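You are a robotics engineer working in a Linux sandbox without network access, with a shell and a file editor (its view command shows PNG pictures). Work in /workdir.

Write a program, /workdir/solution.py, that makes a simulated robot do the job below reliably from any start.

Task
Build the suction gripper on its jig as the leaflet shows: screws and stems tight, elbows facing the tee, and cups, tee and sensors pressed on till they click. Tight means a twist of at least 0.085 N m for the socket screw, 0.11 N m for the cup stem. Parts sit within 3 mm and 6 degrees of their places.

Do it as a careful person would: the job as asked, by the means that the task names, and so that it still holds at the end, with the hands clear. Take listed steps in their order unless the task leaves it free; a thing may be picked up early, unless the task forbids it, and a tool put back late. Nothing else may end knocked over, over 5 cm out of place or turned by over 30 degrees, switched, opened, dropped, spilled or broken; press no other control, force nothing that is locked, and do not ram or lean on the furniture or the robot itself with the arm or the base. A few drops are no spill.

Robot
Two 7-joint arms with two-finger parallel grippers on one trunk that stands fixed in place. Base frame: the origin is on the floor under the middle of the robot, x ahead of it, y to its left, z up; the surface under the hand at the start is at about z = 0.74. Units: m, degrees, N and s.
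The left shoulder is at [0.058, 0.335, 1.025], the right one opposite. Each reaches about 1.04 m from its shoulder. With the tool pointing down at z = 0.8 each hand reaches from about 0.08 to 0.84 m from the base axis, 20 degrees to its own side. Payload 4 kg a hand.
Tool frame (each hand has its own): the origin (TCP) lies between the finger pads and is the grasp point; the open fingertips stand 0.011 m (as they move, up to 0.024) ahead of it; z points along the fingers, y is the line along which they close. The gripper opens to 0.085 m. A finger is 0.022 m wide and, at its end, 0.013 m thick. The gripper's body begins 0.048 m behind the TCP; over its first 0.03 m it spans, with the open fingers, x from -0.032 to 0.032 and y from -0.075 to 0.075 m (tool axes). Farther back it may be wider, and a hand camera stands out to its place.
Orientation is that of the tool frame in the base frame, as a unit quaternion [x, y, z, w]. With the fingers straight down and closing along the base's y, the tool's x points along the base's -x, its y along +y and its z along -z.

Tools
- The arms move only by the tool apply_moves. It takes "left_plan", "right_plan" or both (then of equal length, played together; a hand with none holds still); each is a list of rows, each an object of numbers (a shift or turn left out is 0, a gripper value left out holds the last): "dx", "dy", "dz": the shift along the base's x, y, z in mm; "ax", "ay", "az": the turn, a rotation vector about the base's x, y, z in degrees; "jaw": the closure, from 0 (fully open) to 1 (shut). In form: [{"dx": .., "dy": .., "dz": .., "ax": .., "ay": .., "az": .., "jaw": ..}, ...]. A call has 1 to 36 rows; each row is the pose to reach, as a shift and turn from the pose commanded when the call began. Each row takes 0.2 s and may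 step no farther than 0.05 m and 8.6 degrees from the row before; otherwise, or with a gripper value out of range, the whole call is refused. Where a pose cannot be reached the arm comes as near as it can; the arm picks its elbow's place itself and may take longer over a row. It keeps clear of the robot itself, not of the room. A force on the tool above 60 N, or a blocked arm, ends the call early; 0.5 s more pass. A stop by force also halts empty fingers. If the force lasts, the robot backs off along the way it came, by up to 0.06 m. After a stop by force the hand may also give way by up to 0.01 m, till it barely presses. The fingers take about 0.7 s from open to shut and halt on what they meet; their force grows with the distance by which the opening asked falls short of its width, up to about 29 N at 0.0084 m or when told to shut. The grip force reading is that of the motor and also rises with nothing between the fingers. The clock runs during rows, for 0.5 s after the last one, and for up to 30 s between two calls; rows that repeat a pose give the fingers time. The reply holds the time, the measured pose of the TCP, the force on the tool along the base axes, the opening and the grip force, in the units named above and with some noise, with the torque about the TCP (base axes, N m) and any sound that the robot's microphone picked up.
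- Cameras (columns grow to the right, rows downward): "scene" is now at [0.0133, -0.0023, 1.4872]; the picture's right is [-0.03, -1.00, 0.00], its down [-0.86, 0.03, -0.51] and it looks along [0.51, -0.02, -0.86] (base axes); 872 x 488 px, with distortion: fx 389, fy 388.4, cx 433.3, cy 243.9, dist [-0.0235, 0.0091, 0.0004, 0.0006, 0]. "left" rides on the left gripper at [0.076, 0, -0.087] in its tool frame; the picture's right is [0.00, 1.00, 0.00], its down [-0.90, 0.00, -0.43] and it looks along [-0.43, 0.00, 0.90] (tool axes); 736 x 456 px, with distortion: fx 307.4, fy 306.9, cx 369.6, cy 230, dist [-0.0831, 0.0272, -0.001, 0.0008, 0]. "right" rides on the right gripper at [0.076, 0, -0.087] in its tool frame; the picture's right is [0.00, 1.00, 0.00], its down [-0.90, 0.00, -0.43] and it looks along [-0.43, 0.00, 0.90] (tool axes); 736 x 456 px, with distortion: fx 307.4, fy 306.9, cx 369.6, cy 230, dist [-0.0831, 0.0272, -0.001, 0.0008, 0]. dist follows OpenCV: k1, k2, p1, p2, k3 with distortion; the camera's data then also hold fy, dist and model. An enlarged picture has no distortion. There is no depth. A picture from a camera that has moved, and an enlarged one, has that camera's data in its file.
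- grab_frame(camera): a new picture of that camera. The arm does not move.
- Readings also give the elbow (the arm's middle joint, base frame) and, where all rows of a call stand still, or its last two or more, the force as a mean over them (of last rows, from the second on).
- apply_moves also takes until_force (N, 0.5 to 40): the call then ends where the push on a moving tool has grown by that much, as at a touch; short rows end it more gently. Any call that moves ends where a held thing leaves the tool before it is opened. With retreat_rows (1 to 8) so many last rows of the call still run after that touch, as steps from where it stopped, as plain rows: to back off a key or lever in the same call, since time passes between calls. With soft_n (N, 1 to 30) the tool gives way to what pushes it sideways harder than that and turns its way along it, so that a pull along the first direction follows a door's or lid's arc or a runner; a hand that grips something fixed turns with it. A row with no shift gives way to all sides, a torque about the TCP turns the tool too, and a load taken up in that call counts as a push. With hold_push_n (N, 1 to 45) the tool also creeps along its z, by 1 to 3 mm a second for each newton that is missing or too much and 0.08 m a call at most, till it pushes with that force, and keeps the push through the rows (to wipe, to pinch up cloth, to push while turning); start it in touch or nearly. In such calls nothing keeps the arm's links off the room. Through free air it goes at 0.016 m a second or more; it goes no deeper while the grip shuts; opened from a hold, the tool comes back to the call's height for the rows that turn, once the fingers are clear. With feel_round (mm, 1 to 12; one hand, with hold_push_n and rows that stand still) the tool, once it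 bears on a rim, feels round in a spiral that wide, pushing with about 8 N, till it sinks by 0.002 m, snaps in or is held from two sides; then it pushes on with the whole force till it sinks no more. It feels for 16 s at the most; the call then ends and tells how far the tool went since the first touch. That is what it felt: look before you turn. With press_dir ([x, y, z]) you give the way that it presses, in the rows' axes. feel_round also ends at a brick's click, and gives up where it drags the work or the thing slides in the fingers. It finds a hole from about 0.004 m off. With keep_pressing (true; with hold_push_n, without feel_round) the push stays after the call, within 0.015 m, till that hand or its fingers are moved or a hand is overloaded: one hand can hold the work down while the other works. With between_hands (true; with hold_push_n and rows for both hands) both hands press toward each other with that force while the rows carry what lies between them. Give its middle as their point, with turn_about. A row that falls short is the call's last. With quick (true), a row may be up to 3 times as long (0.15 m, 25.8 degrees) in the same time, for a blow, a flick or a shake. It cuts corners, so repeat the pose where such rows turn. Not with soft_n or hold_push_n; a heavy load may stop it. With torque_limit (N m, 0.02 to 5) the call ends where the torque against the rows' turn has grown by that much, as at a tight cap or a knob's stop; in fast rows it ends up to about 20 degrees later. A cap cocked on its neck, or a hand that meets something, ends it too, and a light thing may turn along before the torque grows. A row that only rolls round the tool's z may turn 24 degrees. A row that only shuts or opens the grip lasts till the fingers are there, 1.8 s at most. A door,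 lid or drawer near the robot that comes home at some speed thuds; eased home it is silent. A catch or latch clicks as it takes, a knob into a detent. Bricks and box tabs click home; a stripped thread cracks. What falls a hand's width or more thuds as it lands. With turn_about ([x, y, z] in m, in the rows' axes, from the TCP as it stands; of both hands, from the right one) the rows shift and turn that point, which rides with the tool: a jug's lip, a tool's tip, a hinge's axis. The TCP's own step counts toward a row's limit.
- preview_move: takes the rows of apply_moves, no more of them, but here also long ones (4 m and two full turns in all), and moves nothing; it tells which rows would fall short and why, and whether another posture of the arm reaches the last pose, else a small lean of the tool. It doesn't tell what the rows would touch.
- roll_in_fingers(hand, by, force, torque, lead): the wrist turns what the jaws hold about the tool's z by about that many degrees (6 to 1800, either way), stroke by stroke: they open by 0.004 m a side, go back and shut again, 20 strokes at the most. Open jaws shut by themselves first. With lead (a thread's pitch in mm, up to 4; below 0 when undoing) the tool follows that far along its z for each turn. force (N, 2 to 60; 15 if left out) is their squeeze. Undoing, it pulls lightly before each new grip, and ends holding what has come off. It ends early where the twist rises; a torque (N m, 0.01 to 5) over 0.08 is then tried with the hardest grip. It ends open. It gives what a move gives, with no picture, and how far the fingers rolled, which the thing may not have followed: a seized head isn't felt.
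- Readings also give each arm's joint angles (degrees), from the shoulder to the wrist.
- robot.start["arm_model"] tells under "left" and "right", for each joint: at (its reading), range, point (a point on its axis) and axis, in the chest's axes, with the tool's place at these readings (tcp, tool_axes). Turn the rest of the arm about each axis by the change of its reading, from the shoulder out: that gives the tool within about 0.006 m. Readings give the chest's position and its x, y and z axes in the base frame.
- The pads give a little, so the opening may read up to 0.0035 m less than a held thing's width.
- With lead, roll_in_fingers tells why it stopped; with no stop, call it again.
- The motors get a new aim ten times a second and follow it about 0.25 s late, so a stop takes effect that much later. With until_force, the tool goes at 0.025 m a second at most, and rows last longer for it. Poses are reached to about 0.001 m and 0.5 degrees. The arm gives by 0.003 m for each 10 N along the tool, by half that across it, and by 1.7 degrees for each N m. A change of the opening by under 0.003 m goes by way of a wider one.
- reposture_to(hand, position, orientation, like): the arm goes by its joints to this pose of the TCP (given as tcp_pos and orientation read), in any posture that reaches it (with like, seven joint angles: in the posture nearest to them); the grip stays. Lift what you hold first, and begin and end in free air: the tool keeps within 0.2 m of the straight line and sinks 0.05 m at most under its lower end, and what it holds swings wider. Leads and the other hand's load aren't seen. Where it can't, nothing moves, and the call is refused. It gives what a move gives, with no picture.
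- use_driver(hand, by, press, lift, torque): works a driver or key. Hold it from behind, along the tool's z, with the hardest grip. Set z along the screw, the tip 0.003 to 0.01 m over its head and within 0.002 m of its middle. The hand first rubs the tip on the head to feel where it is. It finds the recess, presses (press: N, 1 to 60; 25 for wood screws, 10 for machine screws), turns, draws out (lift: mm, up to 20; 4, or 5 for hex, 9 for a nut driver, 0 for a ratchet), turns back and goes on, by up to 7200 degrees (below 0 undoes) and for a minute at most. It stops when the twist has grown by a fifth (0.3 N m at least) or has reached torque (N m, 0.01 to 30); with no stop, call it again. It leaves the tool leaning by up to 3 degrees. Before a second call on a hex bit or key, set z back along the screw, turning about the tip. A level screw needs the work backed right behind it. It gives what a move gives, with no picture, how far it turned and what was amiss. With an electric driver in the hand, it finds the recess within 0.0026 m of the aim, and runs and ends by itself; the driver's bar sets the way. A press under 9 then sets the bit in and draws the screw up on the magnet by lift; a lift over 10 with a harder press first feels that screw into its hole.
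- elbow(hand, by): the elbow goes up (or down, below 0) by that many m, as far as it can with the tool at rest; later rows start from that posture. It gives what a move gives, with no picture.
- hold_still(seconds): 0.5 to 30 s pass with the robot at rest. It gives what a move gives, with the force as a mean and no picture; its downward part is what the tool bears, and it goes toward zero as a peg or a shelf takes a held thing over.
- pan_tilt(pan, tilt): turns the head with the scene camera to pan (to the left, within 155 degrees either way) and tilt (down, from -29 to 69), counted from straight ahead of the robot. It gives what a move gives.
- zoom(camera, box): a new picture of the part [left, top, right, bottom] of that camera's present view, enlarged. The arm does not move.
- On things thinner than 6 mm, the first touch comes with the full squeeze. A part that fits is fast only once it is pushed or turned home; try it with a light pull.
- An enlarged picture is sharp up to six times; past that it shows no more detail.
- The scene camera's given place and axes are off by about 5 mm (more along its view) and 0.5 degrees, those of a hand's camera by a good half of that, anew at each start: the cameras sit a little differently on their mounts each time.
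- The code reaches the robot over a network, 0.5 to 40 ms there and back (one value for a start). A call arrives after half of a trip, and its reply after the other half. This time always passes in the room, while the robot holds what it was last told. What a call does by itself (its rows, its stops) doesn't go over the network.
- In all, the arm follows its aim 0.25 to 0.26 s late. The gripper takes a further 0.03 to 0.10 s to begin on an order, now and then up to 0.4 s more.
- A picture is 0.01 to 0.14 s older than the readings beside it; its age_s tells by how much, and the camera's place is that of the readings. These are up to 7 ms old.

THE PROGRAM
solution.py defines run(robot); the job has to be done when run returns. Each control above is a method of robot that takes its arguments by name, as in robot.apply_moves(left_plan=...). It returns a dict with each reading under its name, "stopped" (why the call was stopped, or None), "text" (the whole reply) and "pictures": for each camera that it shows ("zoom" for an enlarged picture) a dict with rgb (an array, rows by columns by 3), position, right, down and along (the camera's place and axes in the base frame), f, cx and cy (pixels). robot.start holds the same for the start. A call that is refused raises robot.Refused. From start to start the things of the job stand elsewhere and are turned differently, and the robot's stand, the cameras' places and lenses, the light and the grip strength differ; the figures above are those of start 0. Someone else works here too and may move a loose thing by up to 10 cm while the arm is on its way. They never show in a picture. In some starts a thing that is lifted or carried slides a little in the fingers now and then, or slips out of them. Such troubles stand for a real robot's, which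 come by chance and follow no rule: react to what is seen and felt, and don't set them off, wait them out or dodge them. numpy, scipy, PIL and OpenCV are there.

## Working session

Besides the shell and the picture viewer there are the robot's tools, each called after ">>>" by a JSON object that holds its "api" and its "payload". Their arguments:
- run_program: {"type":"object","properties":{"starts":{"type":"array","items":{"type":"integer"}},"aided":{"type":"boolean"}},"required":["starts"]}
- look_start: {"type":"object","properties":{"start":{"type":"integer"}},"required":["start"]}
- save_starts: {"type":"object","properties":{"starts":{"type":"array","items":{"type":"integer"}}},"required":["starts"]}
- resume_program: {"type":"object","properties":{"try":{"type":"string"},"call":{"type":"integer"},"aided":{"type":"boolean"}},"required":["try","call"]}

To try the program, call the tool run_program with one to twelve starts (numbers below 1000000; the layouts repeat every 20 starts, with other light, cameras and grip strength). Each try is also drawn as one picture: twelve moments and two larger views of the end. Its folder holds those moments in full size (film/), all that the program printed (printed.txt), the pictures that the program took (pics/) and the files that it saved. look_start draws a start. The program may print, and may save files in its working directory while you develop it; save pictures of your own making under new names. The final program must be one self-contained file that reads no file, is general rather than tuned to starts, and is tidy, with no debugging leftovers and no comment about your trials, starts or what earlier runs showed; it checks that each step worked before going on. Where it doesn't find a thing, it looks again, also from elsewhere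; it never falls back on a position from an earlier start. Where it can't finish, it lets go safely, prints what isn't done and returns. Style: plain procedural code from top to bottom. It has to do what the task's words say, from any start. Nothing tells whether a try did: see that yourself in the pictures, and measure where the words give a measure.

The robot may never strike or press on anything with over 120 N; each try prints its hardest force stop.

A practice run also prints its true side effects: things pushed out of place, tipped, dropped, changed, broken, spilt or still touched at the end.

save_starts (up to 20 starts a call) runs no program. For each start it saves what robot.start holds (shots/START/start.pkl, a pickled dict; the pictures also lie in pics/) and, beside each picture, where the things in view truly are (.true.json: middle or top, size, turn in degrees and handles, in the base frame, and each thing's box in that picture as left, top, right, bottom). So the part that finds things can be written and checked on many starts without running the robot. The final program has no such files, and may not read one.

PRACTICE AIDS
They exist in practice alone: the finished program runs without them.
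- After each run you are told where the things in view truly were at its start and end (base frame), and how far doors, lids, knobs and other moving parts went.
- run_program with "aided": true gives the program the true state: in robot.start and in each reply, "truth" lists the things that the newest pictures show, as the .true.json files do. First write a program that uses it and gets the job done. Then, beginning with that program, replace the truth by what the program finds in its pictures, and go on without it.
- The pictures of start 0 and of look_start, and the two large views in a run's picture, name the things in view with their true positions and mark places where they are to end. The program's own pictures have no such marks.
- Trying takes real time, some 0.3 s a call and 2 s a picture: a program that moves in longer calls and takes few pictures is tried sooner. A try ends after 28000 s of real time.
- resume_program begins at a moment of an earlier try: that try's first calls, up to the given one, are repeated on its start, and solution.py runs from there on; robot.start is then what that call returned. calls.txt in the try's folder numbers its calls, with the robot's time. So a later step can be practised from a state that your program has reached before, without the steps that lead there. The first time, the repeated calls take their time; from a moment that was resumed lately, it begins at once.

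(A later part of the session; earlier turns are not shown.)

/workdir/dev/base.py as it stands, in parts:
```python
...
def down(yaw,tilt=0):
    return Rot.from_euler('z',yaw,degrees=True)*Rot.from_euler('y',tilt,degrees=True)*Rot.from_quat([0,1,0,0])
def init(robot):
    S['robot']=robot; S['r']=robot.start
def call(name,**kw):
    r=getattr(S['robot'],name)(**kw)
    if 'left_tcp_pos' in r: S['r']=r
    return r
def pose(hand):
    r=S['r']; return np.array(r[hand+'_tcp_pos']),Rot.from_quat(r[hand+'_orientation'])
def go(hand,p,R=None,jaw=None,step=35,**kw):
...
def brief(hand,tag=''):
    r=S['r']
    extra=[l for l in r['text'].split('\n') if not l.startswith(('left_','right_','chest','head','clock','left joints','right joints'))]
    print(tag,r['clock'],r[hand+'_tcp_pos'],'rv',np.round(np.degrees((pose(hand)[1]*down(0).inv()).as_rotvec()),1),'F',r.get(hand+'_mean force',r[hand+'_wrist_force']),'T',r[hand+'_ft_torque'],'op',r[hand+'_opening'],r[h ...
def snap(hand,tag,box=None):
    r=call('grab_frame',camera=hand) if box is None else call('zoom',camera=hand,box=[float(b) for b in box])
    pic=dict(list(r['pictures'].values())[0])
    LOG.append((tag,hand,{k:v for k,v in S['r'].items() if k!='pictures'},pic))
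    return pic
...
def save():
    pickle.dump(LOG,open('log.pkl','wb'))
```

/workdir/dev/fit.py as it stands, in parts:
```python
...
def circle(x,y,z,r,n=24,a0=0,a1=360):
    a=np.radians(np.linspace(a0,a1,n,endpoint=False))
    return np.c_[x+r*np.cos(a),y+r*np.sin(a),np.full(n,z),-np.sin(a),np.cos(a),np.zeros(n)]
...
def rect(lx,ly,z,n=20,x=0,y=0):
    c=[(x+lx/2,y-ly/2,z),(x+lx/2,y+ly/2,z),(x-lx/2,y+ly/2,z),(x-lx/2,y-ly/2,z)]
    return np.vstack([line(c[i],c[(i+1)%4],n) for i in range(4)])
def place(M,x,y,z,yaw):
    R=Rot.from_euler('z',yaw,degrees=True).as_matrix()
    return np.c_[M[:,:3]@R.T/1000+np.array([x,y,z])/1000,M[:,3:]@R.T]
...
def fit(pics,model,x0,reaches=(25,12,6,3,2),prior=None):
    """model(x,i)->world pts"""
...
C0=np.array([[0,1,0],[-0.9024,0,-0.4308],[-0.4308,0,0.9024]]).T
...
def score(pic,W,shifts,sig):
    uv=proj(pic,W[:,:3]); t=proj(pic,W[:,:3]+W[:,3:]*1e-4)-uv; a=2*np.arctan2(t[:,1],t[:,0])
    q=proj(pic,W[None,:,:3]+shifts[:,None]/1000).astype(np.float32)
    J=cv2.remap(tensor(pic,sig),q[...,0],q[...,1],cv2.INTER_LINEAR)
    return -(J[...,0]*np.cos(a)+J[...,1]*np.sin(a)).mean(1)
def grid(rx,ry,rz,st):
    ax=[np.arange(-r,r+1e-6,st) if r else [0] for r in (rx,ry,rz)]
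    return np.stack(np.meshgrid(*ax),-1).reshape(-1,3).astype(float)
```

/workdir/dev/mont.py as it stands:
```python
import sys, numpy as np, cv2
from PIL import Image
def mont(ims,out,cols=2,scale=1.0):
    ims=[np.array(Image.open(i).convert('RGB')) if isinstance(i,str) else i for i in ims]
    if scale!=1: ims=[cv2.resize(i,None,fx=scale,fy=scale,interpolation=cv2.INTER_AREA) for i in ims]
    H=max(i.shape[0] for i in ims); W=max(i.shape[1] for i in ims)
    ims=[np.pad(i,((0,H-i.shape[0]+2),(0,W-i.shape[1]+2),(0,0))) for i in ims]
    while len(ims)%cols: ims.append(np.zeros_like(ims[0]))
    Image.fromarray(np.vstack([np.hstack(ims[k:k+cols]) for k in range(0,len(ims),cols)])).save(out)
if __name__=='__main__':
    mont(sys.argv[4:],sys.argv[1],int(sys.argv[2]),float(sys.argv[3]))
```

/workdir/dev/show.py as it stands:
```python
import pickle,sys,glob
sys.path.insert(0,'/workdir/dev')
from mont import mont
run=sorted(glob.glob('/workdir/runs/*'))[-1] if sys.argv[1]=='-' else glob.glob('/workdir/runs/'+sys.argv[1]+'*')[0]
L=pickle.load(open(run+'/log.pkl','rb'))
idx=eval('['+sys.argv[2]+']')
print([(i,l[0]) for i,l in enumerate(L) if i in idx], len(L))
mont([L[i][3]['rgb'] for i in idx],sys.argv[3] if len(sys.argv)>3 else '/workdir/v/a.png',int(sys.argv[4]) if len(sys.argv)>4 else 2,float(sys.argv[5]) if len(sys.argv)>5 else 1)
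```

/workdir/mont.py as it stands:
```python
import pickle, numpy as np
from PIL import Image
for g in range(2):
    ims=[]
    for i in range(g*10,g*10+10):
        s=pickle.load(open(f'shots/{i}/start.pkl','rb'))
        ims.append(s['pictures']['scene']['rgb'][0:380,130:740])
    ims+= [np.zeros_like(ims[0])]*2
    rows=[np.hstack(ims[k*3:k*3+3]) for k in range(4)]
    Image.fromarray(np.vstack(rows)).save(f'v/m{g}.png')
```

View /workdir/v/a.png

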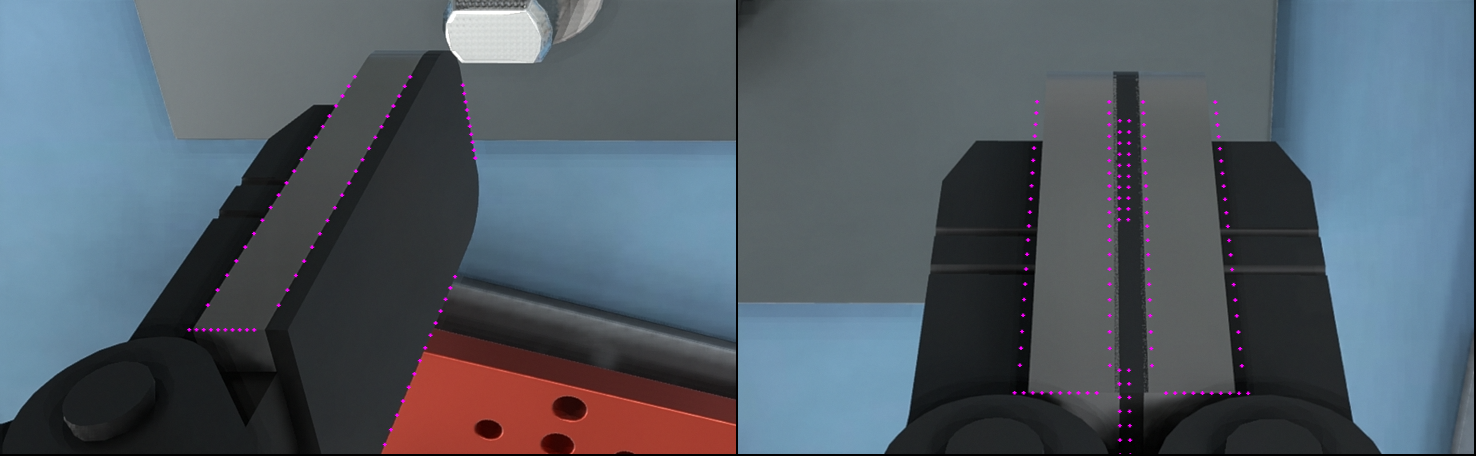

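```bash
cd /workdir
cat >> dev/fit.py <<'EOF'
E0={'left':np.array([2.3,-1.55,-3.99,-.01,-.02,-.18]),'right':np.array([2,-1.53,-2.52,-.27,-.07,-.29])}
def corr(entry,E=E0):
    tag,h,r,pic=entry; e=E[h]; q=dict(pic)
    Rt=np.stack([pic['right'],pic['down'],pic['along']],1)@C0.T
    R2=Rot.from_quat(r[h+'_orientation']).as_matrix()
    p=(pic['position']+np.array(r[h+'_tcp_pos'])+R2@[0.076,0,-0.087])/2
    C=Rt@Rot.from_rotvec(np.radians(e[3:])).as_matrix()@C0
    q.update(position=p+Rt@e[:3]/1000,right=C[:,0],down=C[:,1],along=C[:,2]); return q
def ray(pic,u,v):
    d=pic['along']+pic['right']*(u-pic['cx'])/pic['f']+pic['down']*(v-pic['cy'])/pic['f']; return d
def onz(pic,u,v,z):
    d=ray(pic,u,v); p=pic['position']*1000; return p+d*(z-p[2])/d[2]
def onaxis(pic,u,v,xy):
    d=ray(pic,u,v); p=pic['position']*1000; n=np.r_[xy[:2]-p[:2],0]; n/=np.linalg.norm(n)
    q=p+d*((np.r_[xy[:2],0]-p)@n)/(d@n); return np.array([(q-np.r_[xy[:2],0])@np.cross([0,0,1],n),q[2]])
EOF
cat > dev/an4.py <<'EOF'
import pickle,sys; sys.path.insert(0,'dev')
from fit import *; from mont import mont
np.set_printoptions(suppress=True,precision=2,linewidth=170)
L=pickle.load(open('runs/005_start0/log.pkl','rb'))
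L4=pickle.load(open('runs/004_start0/log.pkl','rb'))
def bar(d):
    ds,rs,dd,rd,rc,ro,ri,dse,rse,w=d
    return np.vstack([circle(s*ds,0,0,rs) for s in(-1,1)]+[circle(0,s*dd,0,rd) for s in(-1,1)]+[circle(0,0,0,rc)]+[circle(s*55,0,0,ro,40) for s in(-1,1)]+[circle(s*55,0,0,ri) for s in(-1,1)]+[circle(s*dse,0,0,rse) for s in(-1,1)]+[rect(200,w,0)])
d0=np.array([18,3.6,14,4.4,4.3,8,4.2,85,4.3,44])
for i in (1,17,19,33,35):
    pic=corr(L4[i])
    G=grid(3,3,2,0.5); sc=score(pic,place(bar(d0),561,36,764,-108),G,2); x=np.r_[G[sc.argmax()]+[561,36,764],-108]
    x,m,q=fit([pic],lambda x,i:place(bar(d0),*x),x,reaches=(6,4))
    x,m,q=fit([pic],lambda x,i:place(bar(x[4:]),*x[:4]),np.r_[x,d0],reaches=(4,3,2),prior=np.full(14,0.3))
    print(x,round(m,2),round(q,2))
d0=x[4:]
x=np.array([561,36,764,-108]); cmd=np.zeros(3); ref=None
D=([1,0,0],[1,0,0],[1,0,0],[-1,0,0],[-1,0,0],[0,1,0],[0,1,0],[0,-1,0],[0,-1,0],[0,0,-10],[0,0,-10],[0,0,10],[0,0,10],[0.3,0,0],[0,0.3,0],[0,0,0],[0,0,0])
for d,l in zip(D,L[19:]):
    cmd+=d; pic=corr(l); tag,h,r,p0=l
    sc=score(pic,place(bar(d0),561,36,764,-108),G,2); x=np.r_[G[sc.argmax()]+[561,36,764],-108]
    x,m,q=fit([pic],lambda x,i:place(bar(d0),*x),x,reaches=(6,4,2))
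    true=pic['position']*1000-x[:3]
    A=np.array([true,np.array(r[h+'_tcp_pos'])*1000,p0['position']*1000])-cmd
    if ref is None: ref=A
    print(d,'true-cmd',(A-ref)[0],'tcp-cmd',(A-ref)[1],'cam-cmd',(A-ref)[2],x,round(q,2))
EOF
python3 dev/an4.py
```

```text
[ 561.01   36.28  763.75 -108.34   17.98    3.48   13.99    4.37    4.26    7.77    4.29   86.8     4.23   43.6 ] 0.12 0.88
[ 560.76   37.05  763.73 -108.28   17.99    3.52   13.94    4.41    4.3     7.78    4.28   86.87    4.29   43.47] 0.13 0.88
[ 560.89   36.73  763.49 -108.3    18.05    3.5    13.99    4.4     4.27    7.79    4.28   87.03    4.28   43.61] 0.24 0.99
[ 560.38   36.98  763.86 -108.27   17.96    3.49   13.93    4.38    4.28    7.77    4.29   85.      4.3    43.36] 0.17 0.74
[ 560.11   36.36  763.97 -108.21   17.98    3.46   13.95    4.35    4.25    7.77    4.28   86.75    4.22   43.57] 0.16 0.8
[1, 0, 0] true-cmd [0. 0. 0.] tcp-cmd [0. 0. 0.] cam-cmd [0. 0. 0.] [ 560.5    35.79  763.48 -108.26] 0.84
[1, 0, 0] true-cmd [-0.67 -0.61 -0.74] tcp-cmd [ 0.5  0.6 -0.3] cam-cmd [-1.7  1.   0.1] [ 560.65   37.29  764.19 -108.41] 0.83
[1, 0, 0] true-cmd [-0.12  0.07 -0.34] tcp-cmd [0.8 0.6 0.3] cam-cmd [-0.7  2.   0. ] [ 560.76   37.11  764.05 -108.34] 0.84
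[-1, 0, 0] true-cmd [-0.5  -0.02 -0.65] tcp-cmd [0.5 0.4 0.7] cam-cmd [-1.6  0.7 -1. ] [ 560.54   36.46  764.06 -108.31] 0.83
[-1, 0, 0] true-cmd [-0.36  0.08 -0.45] tcp-cmd [ 1.6  0.3 -1.2] cam-cmd [-0.8 -0.1 -0.5] [ 561.26   35.91  763.08 -108.39] 0.84
[0, 1, 0] true-cmd [-0.33  0.03 -0.41] tcp-cmd [ 0.6  0.8 -0.6] cam-cmd [-1.1  1.5 -0.6] [ 560.58   37.01  763.29 -108.41] 0.83
[0, 1, 0] true-cmd [-1.5   0.27 -0.64] tcp-cmd [-1.3 -0.7 -0.1] cam-cmd [-2.4  1.4 -0.2] [ 560.24   35.89  764.05 -108.25] 0.83
[0, -1, 0] true-cmd [-1.74 -0.02 -0.71] tcp-cmd [-1.1  0.9  0.1] cam-cmd [-1.8  0.8 -0.4] [ 560.87   36.75  764.11 -108.29] 0.84
[0, -1, 0] true-cmd [-1.34 -0.1  -0.44] tcp-cmd [-1.1  0.5 -0.2] cam-cmd [-1.6  0.1 -0.1] [ 560.58   36.28  763.85 -108.4 ] 0.83
[0, 0, -10] true-cmd [-1.45  0.5  -0.27] tcp-cmd [-1.7  1.6  0. ] cam-cmd [-1.5  1.   0.9] [ 560.34   36.61  764.2  -108.36] 0.8
[0, 0, -10] true-cmd [-2.5   0.66 -0.91] tcp-cmd [-1.4  0.3 -0.1] cam-cmd [-1.8  0.4 -1. ] [ 561.49   35.5   763.92 -108.33] 0.78
[0, 0, 10] true-cmd [-1.88  0.27 -0.5 ] tcp-cmd [-0.5  1.6 -0.5] cam-cmd [-2.   0.5 -0.5] [ 561.13   36.58  763.48 -108.22] 0.8
[0, 0, 10] true-cmd [-1.57  0.34 -1.03] tcp-cmd [-0.5  1.9 -0.8] cam-cmd [-1.9  1.  -1. ] [ 560.95   36.99  763.69 -108.32] 0.83
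[0.3, 0, 0] true-cmd [-1.99  0.19 -0.99] tcp-cmd [-0.7  1.8 -0.6] cam-cmd [-2.1  1.  -0.8] [ 561.08   37.09  763.77 -108.35] 0.82
[0, 0.3, 0] true-cmd [-2.02 -0.11 -1.05] tcp-cmd [-0.8  1.5 -0.7] cam-cmd [-2.2  0.7 -0.9] [ 561.11   37.1   763.8  -108.35] 0.82
[0, 0, 0] true-cmd [-2.02 -0.12 -1.08] tcp-cmd [-0.8  1.5 -0.7] cam-cmd [-2.2  0.7 -0.9] [ 561.11   37.1   763.84 -108.34] 0.82
[0, 0, 0] true-cmd [-2.02 -0.11 -1.06] tcp-cmd [-0.8  1.5 -0.7] cam-cmd [-2.2  0.7 -0.9] [ 561.11   37.09  763.82 -108.35] 0.82
```

```bash
cd /workdir
cat > dev/an6.py <<'EOF'
import pickle,sys; sys.path.insert(0,'dev')
from fit import *; from mont import mont
np.set_printoptions(suppress=True,precision=2,linewidth=170)
L=pickle.load(open('runs/005_start0/log.pkl','rb'))
P=[corr(l) for l in L[:19]]
def tri(obs):
    A=0;b=0
    for i,u,v in obs:
        d=ray(P[i],u,v); d/=np.linalg.norm(d); M=np.eye(3)-np.outer(d,d); A=A+M; b=b+M@P[i]['position']*1000
    return np.linalg.solve(A,b)
print('tray corners',tri([(0,207,29),(1,1310-738,78)]),tri([(0,553,52),(1,1254-738,353)]),tri([(0,224,389),(1,863-738,51)]))
c=[onz(P[0],*uv,756) for uv in((207,29),(553,52),(488,402),(224,389))]; print(np.array(c))
print('tee top',tri([(0,284,395),(1,901-738,155)]),'sensor',tri([(0,362,336),(1,1016-738,257)]),'stem',tri([(0,370,234),(1,1136-738,261)]),'screw',tri([(0,378,95),(1,1241-738,237)]),'dowel',tri([(0,258,90),(1,1260-738,138)]))
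print('jig corners',[onz(P[10],u,v-912,750) for u,v in((182,1011),(552,1011),(552,1243),(182,1243))])
print('jig far corner',tri([(10,182,1243-912),(8,94,868-456)]),tri([(10,552,1243-912),(9,1019-738,814-456)]))
c=tri([(10,365,1127-912),(8,248,856-456),(9,1135-738,856-456)]); print('spigot top',c)
print('shoulder L,R',onaxis(P[9],1036-738,737-456,c),onaxis(P[9],1232-738,737-456,c),'spigot',onaxis(P[9],1078-738,848-456,c),onaxis(P[9],1191-738,848-456,c),'base',onaxis(P[9],1039-738,594-456,c))
print('spigot flat',onz(P[10],343,1127-912,c[2]-2),onz(P[10],387,1127-912,c[2]-2),onz(P[10],365,1110-912,c[2]-2),onz(P[10],365,1143-912,c[2]-2))
c=tri([(0,461,424),(2,379,644-456)]); print('tube top',c)
for n,u,v in(('tubeL',358,644),('tubeR',400,644),('shaftL',373,740),('shaftR',387,740),('handle L',273,800),('handle R',490,803),('hbot',381,766),('htop',381,833)): print(n,onaxis(P[2],u,v-456,c))
c=tri([(0,284,395),(1,901-738,155)])
for n,u,v in(('base',1153,600),('topL',1153,738),('topR',1232,740),('top',1192,743),('tubeL',1018,683),('tubeR',1365,693),('ringL',1111,685),('ringR',1276,690),('tubeT',1320,675),('tubeB',1320,708),('ringT',1266,657),('ringB',1266,723)): print('tee',n,onaxis(P[3],u-738,v-456,c))
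c=np.array([466,265,0])
for n,u,v in(('hexbase L',1017,1070),('hex top L',1021,1140),('hex top R',1183,1088),('shaft L',1070,1200),('shaft R',1150,1200),('top',1120,1333),('cham',1078,1310),('shaft base',1062,1120)): print('stem',n,onaxis(P[5],u-738,v-912,c))
c=np.array([521,262,0])
for n,u,v in(('base',318,1033),('baseR',400,1033),('cap0',329,1243),('top',377,1316),('topL',331,1310)): print('sensor',n,onaxis(P[4],u,v-912,c))
c=tri([(14,367,760-456),(15,1107-738,685-456)]); print('cup',c)
for n,u,v in(('base',295,610),('baseR',437,610),('neck',295,668),('bell',281,699),('lip',267,758),('lipR',467,758)): print('cup',n,onaxis(P[14],u,v-456,c))
c=tri([(16,432,1213-912),(17,1169-738,1174-912)]); print('elbow',c)
for n,u,v in(('outer',1251,1174),('inner',1214,1174),('innerL',1124,1174),('outerL',1087,1174)): print(n,np.linalg.norm(onz(P[17],u-738,v-912,c[2])-c))
for n,u,v in(('tip1',975,1081),('tip2',957,1188),('ring1',1002,1082),('ring2',983,1192)): print(n,onz(P[17],u-738,v-912,746.5)-c)
for n,u,v in(('a',1042,147),('b',1165,348),('c',1183,201),('d',1026,294),('ce',1213,201),('ae',1065,147)): print(n,onz(P[13],u-738,v,780))
EOF
python3 dev/an6.py
```

```text
tray corners [382.61 190.58 751.74] [391.96 349.32 754.45] [591.76 177.46 753.43]
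[[381.96 191.57 756.  ]
 [391.37 348.48 756.  ]
 [598.22 337.6  756.  ]
 [588.69 177.8  756.  ]]
tee top [571.68 218.68 781.18] sensor [520.29 262.01 797.36] stem [465.37 265.47 795.37] screw [409.81 268.84 763.7 ] dowel [407.03 214.93 767.63]
jig corners [array([348.85, -45.7 , 750.  ]), array([348.96, 147.1 , 750.  ]), array([469.62, 147.48, 750.  ]), array([470.19, -45.77, 750.  ])]
jig far corner [468.9  -43.96 755.33] [469.43 145.37 755.23]
spigot top [409.83  50.59 801.41]
shoulder L,R [-16.22 781.03] [ 15.73 781.44] spigot [ -9.28 800.12] [  8.56 800.31] base [-16.11 754.63]
spigot flat [409.79  41.35 799.41] [409.77  60.17 799.41] [402.51  50.75 799.41] [416.62  50.77 799.41]
tube top [585.98 316.01 787.07]
tubeL [ -7.88 787.04]
tubeR [  8.03 787.21]
shaftL [ -2.31 827.35]
shaftR [  2.64 827.38]
handle L [-36.38 849.68]
handle R [ 37.09 851.15]
hbot [  0.44 837.35]
htop [  0.25 861.49]
tee base [ -6.79 752.51]
tee topL [ -7.21 781.28]
tee topR [  6.66 782.12]
tee top [ -0.37 782.49]
tee tubeL [-31.5 769.3]
tee tubeR [ 30.55 773.53]
tee ringL [-14.62 770.31]
tee ringR [ 14.88 772.38]
tee tubeT [ 22.88 769.58]
tee tubeB [ 22.42 776.28]
tee ringT [ 13.45 765.51]
tee ringB [ 12.77 778.96]
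stem hexbase L [ -8.22 756.66]
stem hex top L [ -8.37 767.45]
stem hex top R [ 10.57 762.95]
stem shaft L [ -3.4  777.11]
stem shaft R [  5.38 778.54]
stem top [  0.61 795.9 ]
stem cham [ -3.6  792.27]
stem shaft base [ -3.49 765.28]
sensor base [ -5.31 752.23]
sensor baseR [  6.33 753.39]
sensor cap0 [ -5.43 786.91]
sensor top [  0.29 798.34]
sensor topL [ -5.66 797.03]
cup [ 536.86 -176.33  757.08]
cup base [ -7.77 738.84]
cup baseR [  8.21 738.98]
cup neck [ -7.71 746.03]
cup bell [ -9.22 749.78]
cup lip [-10.66 756.76]
cup lipR [ 11.04 756.95]
elbow [ 602.76 -130.44  751.75]
outer 8.561179003021754
inner 4.557435667994408
innerL 5.173931575103018
outerL 9.17152389786066
tip1 [ -9.65 -21.56  -5.25]
tip2 [  2.25 -23.59  -5.25]
ring1 [ -9.55 -18.59  -5.25]
ring2 [  2.69 -20.71  -5.25]
a [ 416.75 -246.3   780.  ]
b [ 447.52 -227.33  780.  ]
c [ 424.83 -224.83  780.  ]
d [ 439.23 -248.73  780.  ]
ce [ 424.81 -220.26  780.  ]
ae [ 416.73 -242.82  780.  ]
```

```bash
cd /workdir
cat > dev/probe.py <<'EOF'
def tip(w): return 11+np.sqrt(57.15**2-(w/2-5.9)**2)-43.77
def jaw(w): return float(np.clip((85.3-w)/85.7,0,1))
def mm(hand,p,yaw=None,**kw): return go(hand,np.array(p)/1000,None if yaw is None else down(yaw),**kw)
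def rel(hand,d,n=1,**kw): return call('apply_moves',**{hand+'_plan':[dict(dx=d[0]*(i+1)/n,dy=d[1]*(i+1)/n,dz=d[2]*(i+1)/n) for i in range(n)]},**kw)
def grip(hand,j): return call('apply_moves',**{hand+'_plan':[dict(jaw=j)]*2})
def pick(hand,xy,yaw,tz,w,tag):
    z=tz+tip(w)
    mm(hand,[*xy,900],yaw,jaw=jaw(w+16)); mm(hand,[*xy,z+20],yaw); mm(hand,[*xy,z],yaw,step=10)
    grip(hand,1); brief(hand,tag+' grip')
    rel(hand,[0,0,20],3); mm(hand,[*xy,910],yaw); brief(hand,tag+' up')
    snap(hand,tag+' held',[280,200,460,312])
def insert(hand,xy,yaw,z,tag,push=10,feel=4):
    mm(hand,[*xy,max(z+20,910)],yaw); mm(hand,[*xy,z+10],yaw); mm(hand,[*xy,z+3],yaw); brief(hand,tag+' hover')
    snap(hand,tag+' hover',[250,180,490,328])
    call('apply_moves',**{hand+'_plan':[{}]*3},hold_push_n=push,feel_round=feel); brief(hand,tag+' feel')
def leave(hand,w,tag):
    grip(hand,jaw(w+8)); brief(hand,tag+' open'); rel(hand,[0,0,60],3); r=snap(hand,tag+' done',[220,110,520,296])
def truth(*names):
    r=call('grab_frame',camera='scene')
    for t in r.get('truth',[]):
        if t['name'].split()[-1] in names: print('   T',t['name'],t['centre'],t['yaw'],t['tilt'],t['foot_top_z'])
J=np.array([410.2,50.7])
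EOF
cat dev/base.py dev/probe.py > solution.py; cat >> solution.py <<'EOF'
def run(robot):
    init(robot)
    mm('left',[450,330,1000],0)
    pick('right',[432,-237],-59,762,52,'block')
    insert('right',J,0,802+22+tip(52),'block')
    leave('right',52,'block')
    mm('right',[450,-300,1000],0); truth('block')
    for xy,dy in (([408,215],-14),([463,211],14)):
        pick('left',xy,-3,760,8,'dowel')
        insert('left',J+[dy,0],0,822+15+tip(8),'dowel')
        leave('left',8,'dowel')
    mm('left',[450,330,1000],0); truth('pin')
    pick('right',[561,36],-108.3,757,44,'bar')
    insert('right',J,-90,834+1+tip(44),'bar')
    leave('right',44,'bar')
    mm('right',[450,-300,1000],0); truth('bar','pin','block')
    save()
EOF
```

```text
(no output)
```

>>> {"api": "run_program", "payload": {"starts": [0], "aided": true}}

```text
start 0: the program ran to its end; ended at 101 s after 67 calls; force stops 0; side effects: none; picture: runs/007_start0/film.png
truly, at the start (base frame, m): head block middle [0.432, -0.237, 0.76], turned -149.0 degrees; cross bar middle [0.561, 0.036, 0.76], turned -108.0 degrees; dowel pin middle [0.408, 0.215, 0.757], turned -93.0 degrees; banjo elbow middle [0.314, 0.04, 0.746], turned 118.0 degrees; brass spacer middle [0.313, -0.008, 0.745], turned -120.0 degrees; dowel pin middle [0.463, 0.211, 0.757], turned -93.0 degrees; banjo elbow middle [0.601, -0.137, 0.746], turned -100.0 degrees; brass spacer middle [0.642, 0.105, 0.745], turned 146.0 degrees; socket screw middle [0.414, 0.322, 0.755], turned -93.0 degrees; socket screw middle [0.411, 0.269, 0.755], turned -93.0 degrees; cup stem middle [0.469, 0.319, 0.772], turned -93.0 degrees; cup stem middle [0.466, 0.265, 0.772], turned -93.0 degrees; suction cup middle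 [0.538, -0.176, 0.749], turned -25.0 degrees; suction cup middle [0.344, -0.277, 0.749], turned 108.0 degrees; plate sensor middle [0.524, 0.316, 0.773], turned -93.0 degrees; plate sensor middle [0.521, 0.262, 0.773], turned -93.0 degrees
truly, at the end (base frame, m): head block middle [0.41, 0.05, 0.802], turned -90.0 degrees; cross bar middle [0.411, 0.05, 0.826], turned -90.0 degrees; dowel pin middle [0.396, 0.05, 0.822], turned 3.0 degrees; banjo elbow middle [0.314, 0.04, 0.746], turned 118.0 degrees; brass spacer middle [0.313, -0.008, 0.745], turned -120.0 degrees; dowel pin middle [0.424, 0.05, 0.822], turned 9.0 degrees; banjo elbow middle [0.601, -0.137, 0.746], turned -100.0 degrees; brass spacer middle [0.642, 0.105, 0.745], turned 146.0 degrees; socket screw middle [0.414, 0.322, 0.755], turned -93.0 degrees; socket screw middle [0.411, 0.269, 0.755], turned -93.0 degrees; cup stem middle [0.469, 0.319, 0.772], turned -93.0 degrees; cup stem middle [0.466, 0.265, 0.772], turned -93.0 degrees; suction cup middle [0.538, -0.176, 0.749], turned -25.0 degrees; suction cup middle [0.344, -0.277, 0.749], turned 108.0 degrees; plate sensor middle [0.524, 0.316, 0.773], turned -93.0 degrees; plate sensor middle [0.521, 0.262, 0.773], turned -93.0 degrees
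dowel feel 40.2 [0.3978, 0.0516, 0.8506] rv [-0.6  0.1  0.2] F [-0.71, -0.22, 6.5] T [0.01, -0.02, 0.01] op 0.0083 28.2 stopped in row 3 (left hand): it sank and bears again, or is held from two sides; the commanded pose is now the measured one the left tool went since the first touch: [0.0002, 0.0015, -0.0119] stopped in row 3 (left hand): it sank and bears again, or is held from two sides; the commanded pose is now the measured one
dowel open 41.3 [0.3978, 0.0516, 0.8506] rv [-0.6  0.1  0.2] F [0.06, 0.15, 0.1] T [0.03, -0.01, 0.02] op 0.0164 0.1 
dowel grip 47.4 [0.462, 0.2111, 0.785] rv [ 0.1  0.1 -2.7] F [-0.04, 0.03, 0.24] T [-0.02, -0.03, -0.01] op 0.008 28.8 
dowel up 49.6 [0.4634, 0.211, 0.9098] rv [ 0.1  0.  -2.7] F [0.3, -0.5, 0.3] T [-0.05, 0.02, -0.02] op 0.008 28.6 
dowel hover 52.9 [0.4247, 0.0525, 0.864] rv [ 0.   0.1 -0.1] F [0.0, -0.3, -0.4] T [-0.05, 0.03, -0.02] op 0.008 29.0 
dowel feel 59.2 [0.4257, 0.0487, 0.8494] rv [ 0.2  0.  -0.1] F [-0.92, 0.4, 6.62] T [-0.02, 0.0, -0.01] op 0.008 29.0 stopped in row 3 (left hand): it sank and bears again, or is held from two sides; the commanded pose is now the measured one the left tool went since the first touch: [0.0006, -0.0032, -0.0122] stopped in row 3 (left hand): it sank and bears again, or is held from two sides; the commanded pose is now the measured one
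dowel open 60.6 [0.4257, 0.0488, 0.8494] rv [ 0.2  0.  -0.1] F [0.07, 0.14, 0.05] T [0.02, -0.02, 0.0] op 0.0168 0.0 
   T dowel pin [0.396, 0.05, 0.822] -90.0 0 [0.81, 0.834]
   T dowel pin [0.424, 0.05, 0.822] -91.0 0 [0.81, 0.834]
bar grip 71.2 [0.5584, 0.0376, 0.7787] rv [-1.000e-01 -4.000e-01 -1.084e+02] F [-0.26, -0.36, 1.87] T [0.0, 0.05, 0.02] op 0.044 28.8 
bar up 73.6 [0.5615, 0.036, 0.9078] rv [ 0.000e+00  1.000e-01 -1.081e+02] F [0.7, 1.1, -3.1] T [-0.02, -0.01, 0.06] op 0.044 28.7 
bar hover 77.0 [0.4108, 0.0509, 0.8595] rv [  0.5  -0.1 -89.8] F [0.3, 0.2, -2.0] T [-0.02, 0.01, -0.02] op 0.044 28.8 
bar feel 94.9 [0.4125, 0.049, 0.8441] rv [ -0.3   0.8 -89.7] F [-0.45, -0.69, 5.8] T [0.24, 0.26, -0.03] op 0.044 28.6  the right tool went since the first touch: [0.0019, 0.0, 0.0001]
bar open 96.9 [0.4115, 0.0487, 0.844] rv [ -0.3   0.8 -89.7] F [-0.05, 0.04, 0.15] T [0.02, 0.01, 0.02] op 0.0519 0.1 
   T head block [0.41, 0.05, 0.802] -90.0 0 [0.782, 0.822]
   T cross bar [0.411, 0.05, 0.826] -90.0 0 [0.822, 0.83]
   T dowel pin [0.396, 0.05, 0.822] 3.0 0 [0.81, 0.834]
   T dowel pin [0.424, 0.05, 0.822] 9.0 0 [0.81, 0.834]
```

```bash
cd /workdir; d=$(ls -d runs/* | tail -1); head -c 2600 $d/printed.txt; tail -1 $d/calls.txt; python3 dev/show.py - '*range(12)' v/a.png 3 0.7
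```

```text
block grip 6.9 [0.4324, -0.2378, 0.7842] rv [  0.1  -0.1 -58.6] F [0.11, -0.21, -0.03] T [0.01, 0.02, -0.01] op 0.0521 28.7 
block up 9.1 [0.4325, -0.2382, 0.91] rv [ -0.1   0.2 -59.5] F [-0.8, 0.0, -2.7] T [0.01, 0.04, 0.01] op 0.0521 28.5 
block hover 13.3 [0.4109, 0.0518, 0.8476] rv [0. 0. 0.] F [-0.2, 0.0, -2.9] T [0.02, -0.04, 0.01] op 0.0521 28.6 
block feel 21.1 [0.4099, 0.05, 0.8264] rv [ 1.1 -0.7  0.1] F [-0.8, -1.4, 4.02] T [0.03, 0.01, -0.03] op 0.0521 28.8 stopped in row 3 (right hand): it sank and bears again, or is held from two sides; the commanded pose is now the measured one the right tool went since the first touch: [-0.0005, -0.0009, 0.0003] stopped in row 3 (right hand): it sank and bears again, or is held from two sides; the commanded pose is now the measured one
block open 22.2 [0.4099, 0.05, 0.8265] rv [ 1.1 -0.7  0.1] F [-0.28, 0.04, -0.36] T [0.01, 0.0, 0.01] op 0.0599 0.1 
   T head block [0.41, 0.05, 0.802] -90.0 0 [0.782, 0.822]
dowel grip 31.0 [0.4086, 0.2158, 0.7855] rv [-0.3  0.  -2.9] F [0.06, -0.05, 0.19] T [0.0, 0.02, 0.02] op 0.0083 28.9 
dowel up 33.2 [0.4079, 0.2146, 0.9093] rv [ 0.2 -0.2 -3.3] F [0.4, 0.6, -1.1] T [-0.03, -0.03, 0.01] op 0.0083 28.6 
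dowel hover 36.5 [0.3978, 0.0498, 0.8638] rv [-0.5  0.   0.3] F [0.1, -0.5, -0.4] T [-0.02, -0.03, -0.02] op 0.0083 28.9 
dowel feel 40.2 [0.3978, 0.0516, 0.8506] rv [-0.6  0.1  0.2] F [-0.71, -0.22, 6.5] T [0.01, -0.02, 0.01] op 0.0083 28.2 stopped in row 3 (left hand): it sank and bears again, or is held from two sides; the commanded pose is now the measured one the left tool went since the first touch: [0.0002, 0.0015, -0.0119] stopped in row 3 (left hand): it sank and bears again, or is held from two sides; the commanded pose is now the measured one
dowel open 41.3 [0.3978, 0.0516, 0.8506] rv [-0.6  0.1  0.2] F [0.06, 0.15, 0.1] T [0.03, -0.01, 0.02] op 0.0164 0.1 
dowel grip 47.4 [0.462, 0.2111, 0.785] rv [ 0.1  0.1 -2.7] F [-0.04, 0.03, 0.24] T [-0.02, -0.03, -0.01] op 0.008 28.8 
dowel up 49.6 [0.4634, 0.211, 0.9098] rv [ 0.1  0.  -2.7] F [0.3, -0.5, 0.3] T [-0.05, 0.02, -0.02] op 0.008 28.6 
dowel hover 52.9 [0.4247, 0.0525, 0.864] rv [ 0.   0.1 -0.1] F [0.0, -0.3, -0.4] T [-0.05, 0.03, -0.02] op 0.008 29.0 
dowel feel 59.2 [0.4257, 0.0487, 0.8494] rv [ 0.2  0.  -0.1] F [-0.92, 0.4, 6.62] T [-0.02, 0.0, -0.01] op 0.008 29.0 stopped in row 3 (left hand): it sank and bears again, or is held from two sides; the commanded pose is now the measured one the left tool went since the first touch: [0.0006, -0.0032, -0.0122] stopped in row 3 (left hand): it sank and bears a67 101.0 s grab_frame
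[(0, 'block held'), (1, 'block hover'), (2, 'block done'), (3, 'dowel held'), (4, 'dowel hover'), (5, 'dowel done'), (6, 'dowel held'), (7, 'dowel hover'), (8, 'dowel done'), (9, 'bar held'), (10, 'bar hover'), (11, 'bar done')] 12
```

View /workdir/v/a.png

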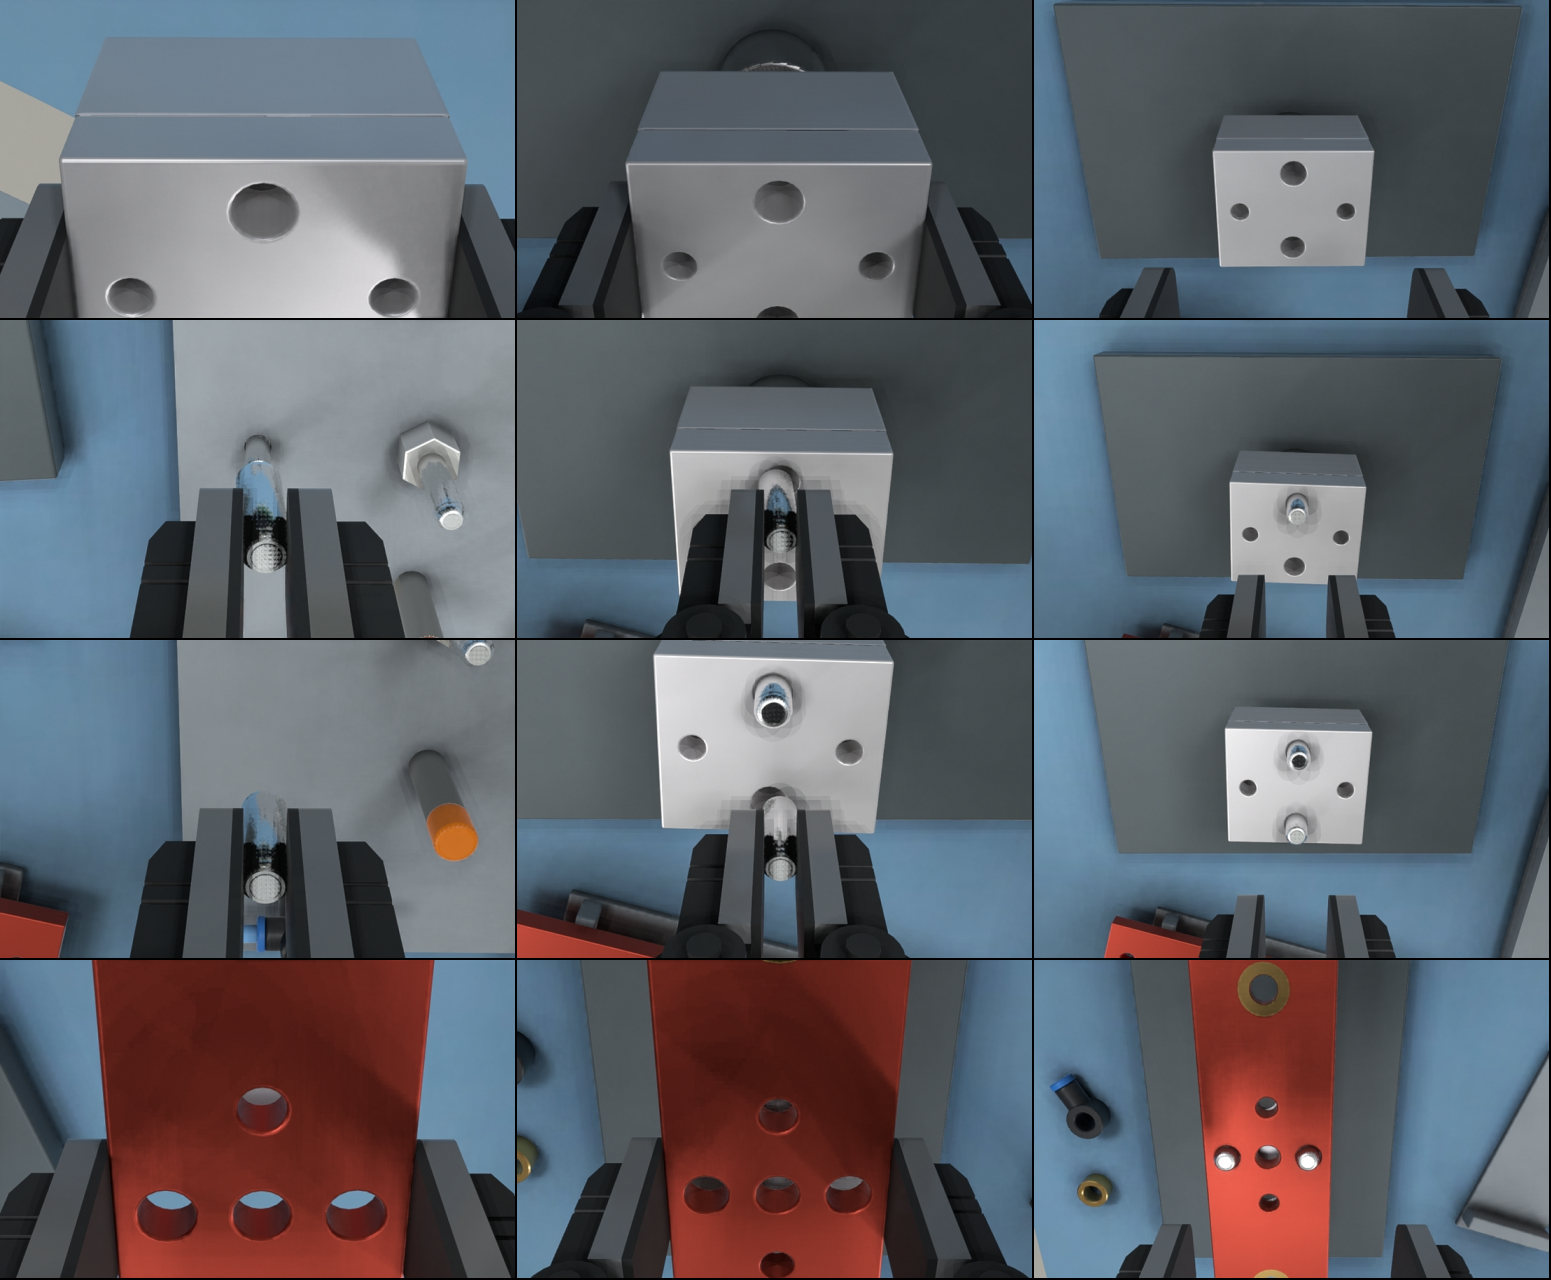

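```bash
cd /workdir
python3 - <<'EOF'
s=open('dev/probe.py').read()
s=s.replace("""    call('apply_moves',**{hand+'_plan':[{}]*3},hold_push_n=push,feel_round=feel); brief(hand,tag+' feel')
""","""    rel(hand,[0,0,-depth-6],int(depth/3)+2,until_force=5); brief(hand,tag+' down')
    if pose(hand)[0][2]*1000>z-depth+2.5:
        call('apply_moves',**{hand+'_plan':[{}]*3},hold_push_n=push,feel_round=feel); brief(hand,tag+' feel')
""").replace("def insert(hand,xy,yaw,z,tag,","def insert(hand,xy,yaw,z,depth,tag,")
open('dev/probe.py','w').write(s)
s=open('dev/base.py').read()
s=s.replace("r['stopped'] or '',*extra)","*extra)")
open('dev/base.py','w').write(s)
EOF
cat dev/base.py dev/probe.py > solution.py; cat >> solution.py <<'EOF'
def run(robot):
    init(robot)
    for xy,dy,tq in (([411,269],-18,0.12),([414,322],18,0.2)):
        pick('left',xy,-3,759.5,10,'screw')
        insert('left',J+[0,dy],0,830+14.5+tip(10),8,'screw')
        for i in range(3):
            r=call('roll_in_fingers',hand='left',by=1200,force=15,torque=tq,lead=1.0); brief('left','roll')
            if 'twist' in r['text'] or 'torque' in r['text'].replace('ft_torque',''): break
        rel('left',[0,0,60],3); snap('left','done',[220,110,520,296]); truth('screw')
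    for xy,dy,tq in (([466,265],-55,0.15),([469,319],55,0.3)):
        pick('left',xy,-3,757,17,'stem')
        insert('left',J+[0,dy],0,830+10+tip(17),0,'stem')
        for i in range(3):
            r=call('roll_in_fingers',hand='left',by=1200,force=15,torque=tq,lead=1.25); brief('left','roll')
            if 'twist' in r['text'] or 'torque' in r['text'].replace('ft_torque',''): break
        rel('left',[0,0,60],3); snap('left','done',[220,110,520,296]); truth('stem')
    save()
EOF
```

```text
(no output)
```

>>> {"api": "resume_program", "payload": {"try": "007_start0", "call": 67, "aided": true}}

```text
start 0: the program crashed; ended at 105 s after 0 calls; force stops 0; side effects: none; picture: runs/008_start0/film.png
truly, at the start (base frame, m): head block middle [0.432, -0.237, 0.76], turned -149.0 degrees; cross bar middle [0.561, 0.036, 0.76], turned -108.0 degrees; dowel pin middle [0.408, 0.215, 0.757], turned -93.0 degrees; banjo elbow middle [0.314, 0.04, 0.746], turned 118.0 degrees; brass spacer middle [0.313, -0.008, 0.745], turned -120.0 degrees; dowel pin middle [0.463, 0.211, 0.757], turned -93.0 degrees; banjo elbow middle [0.601, -0.137, 0.746], turned -100.0 degrees; brass spacer middle [0.642, 0.105, 0.745], turned 146.0 degrees; socket screw middle [0.414, 0.322, 0.755], turned -93.0 degrees; socket screw middle [0.411, 0.269, 0.755], turned -93.0 degrees; cup stem middle [0.469, 0.319, 0.772], turned -93.0 degrees; cup stem middle [0.466, 0.265, 0.772], turned -93.0 degrees; suction cup middle [0.538, -0.176, 0.749], turned -25.0 degrees; suction cup middle [0.344, -0.277, 0.749], turned 108.0 degrees; plate sensor middle [0.524, 0.316, 0.773], turned -93.0 degrees; plate sensor middle [0.521, 0.262, 0.773], turned -93.0 degrees
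truly, at the end (base frame, m): head block middle [0.41, 0.05, 0.802], turned -90.0 degrees; cross bar middle [0.411, 0.05, 0.826], turned -90.0 degrees; dowel pin middle [0.396, 0.05, 0.822], turned 12.0 degrees; banjo elbow middle [0.314, 0.04, 0.746], turned 118.0 degrees; brass spacer middle [0.313, -0.008, 0.745], turned -120.0 degrees; dowel pin middle [0.424, 0.05, 0.822], turned 13.0 degrees; banjo elbow middle [0.601, -0.137, 0.746], turned -100.0 degrees; brass spacer middle [0.642, 0.105, 0.745], turned 146.0 degrees; socket screw middle [0.414, 0.322, 0.755], turned -93.0 degrees; socket screw middle [0.411, 0.269, 0.755], turned -93.0 degrees; cup stem middle [0.469, 0.319, 0.772], turned -93.0 degrees; cup stem middle [0.466, 0.265, 0.772], turned -93.0 degrees; suction cup middle [0.538, -0.176, 0.749], turned -25.0 degrees; suction cup middle [0.344, -0.277, 0.749], turned 108.0 degrees; plate sensor middle [0.524, 0.316, 0.773], turned -93.0 degrees; plate sensor middle [0.521, 0.262, 0.773], turned -93.0 degrees
Traceback (most recent call last):
  File "solution.py", line 80, in run
    pick('left',xy,-3,759.5,10,'screw')
    ~~~~^^^^^^^^^^^^^^^^^^^^^^^^^^^^^^^
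  File "solution.py", line 60, in pick
    mm(hand,[*xy,900],yaw,jaw=jaw(w+16)); mm(hand,[*xy,z+20],yaw); mm(hand,[*xy,z],yaw,step=10)
    ~~^^^^^^^^^^^^^^^^^^^^^^^^^^^^^^^^^^
  File "solution.py", line 55, in mm
    def mm(hand,p,yaw=None,**kw): return go(hand,np.array(p)/1000,None if yaw is None else down(yaw),**kw)
                                         ~~^^^^^^^^^^^^^^^^^^^^^^^^^^^^^^^^^^^^^^^^^^^^^^^^^^^^^^^^^^^^^^^
  File "solution.py", line 16, in go
    p0,R0=pose(hand)
          ~~~~^^^^^^
  File "solution.py", line 14, in pose
    r=S['r']; return np.array(r[hand+'_tcp_pos']),Rot.from_quat(r[hand+'_orientation'])
                              ~^^^^^^^^^^^^^^^^^
KeyError: 'left_tcp_pos'
```

```bash
cd /workdir; d=$(ls -d runs/* | tail -1); head -c 5000 $d/printed.txt; tail -1 $d/calls.txt; python3 dev/show.py - '0,1,2,5,6,7,8,11' v/a.png 4 0.5
```

```text
Traceback (most recent call last):
  File "solution.py", line 80, in run
    pick('left',xy,-3,759.5,10,'screw')
    ~~~~^^^^^^^^^^^^^^^^^^^^^^^^^^^^^^^
  File "solution.py", line 60, in pick
    mm(hand,[*xy,900],yaw,jaw=jaw(w+16)); mm(hand,[*xy,z+20],yaw); mm(hand,[*xy,z],yaw,step=10)
    ~~^^^^^^^^^^^^^^^^^^^^^^^^^^^^^^^^^^
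  File "solution.py", line 55, in mm
    def mm(hand,p,yaw=None,**kw): return go(hand,np.array(p)/1000,None if yaw is None else down(yaw),**kw)
                                         ~~^^^^^^^^^^^^^^^^^^^^^^^^^^^^^^^^^^^^^^^^^^^^^^^^^^^^^^^^^^^^^^^
  File "solution.py", line 16, in go
    p0,R0=pose(hand)
          ~~~~^^^^^^
  File "solution.py", line 14, in pose
    r=S['r']; return np.array(r[hand+'_tcp_pos']),Rot.from_quat(r[hand+'_orientation'])
                              ~^^^^^^^^^^^^^^^^^
KeyError: 'left_tcp_pos'
67 105.2 s grab_frameTraceback (most recent call last):
  File "/workdir/dev/show.py", line 5, in <module>
    L=pickle.load(open(run+'/log.pkl','rb'))
                  ~~~~^^^^^^^^^^^^^^^^^^^^^
FileNotFoundError: [Errno 2] No such file or directory: '/workdir/runs/008_start0/log.pkl'
```

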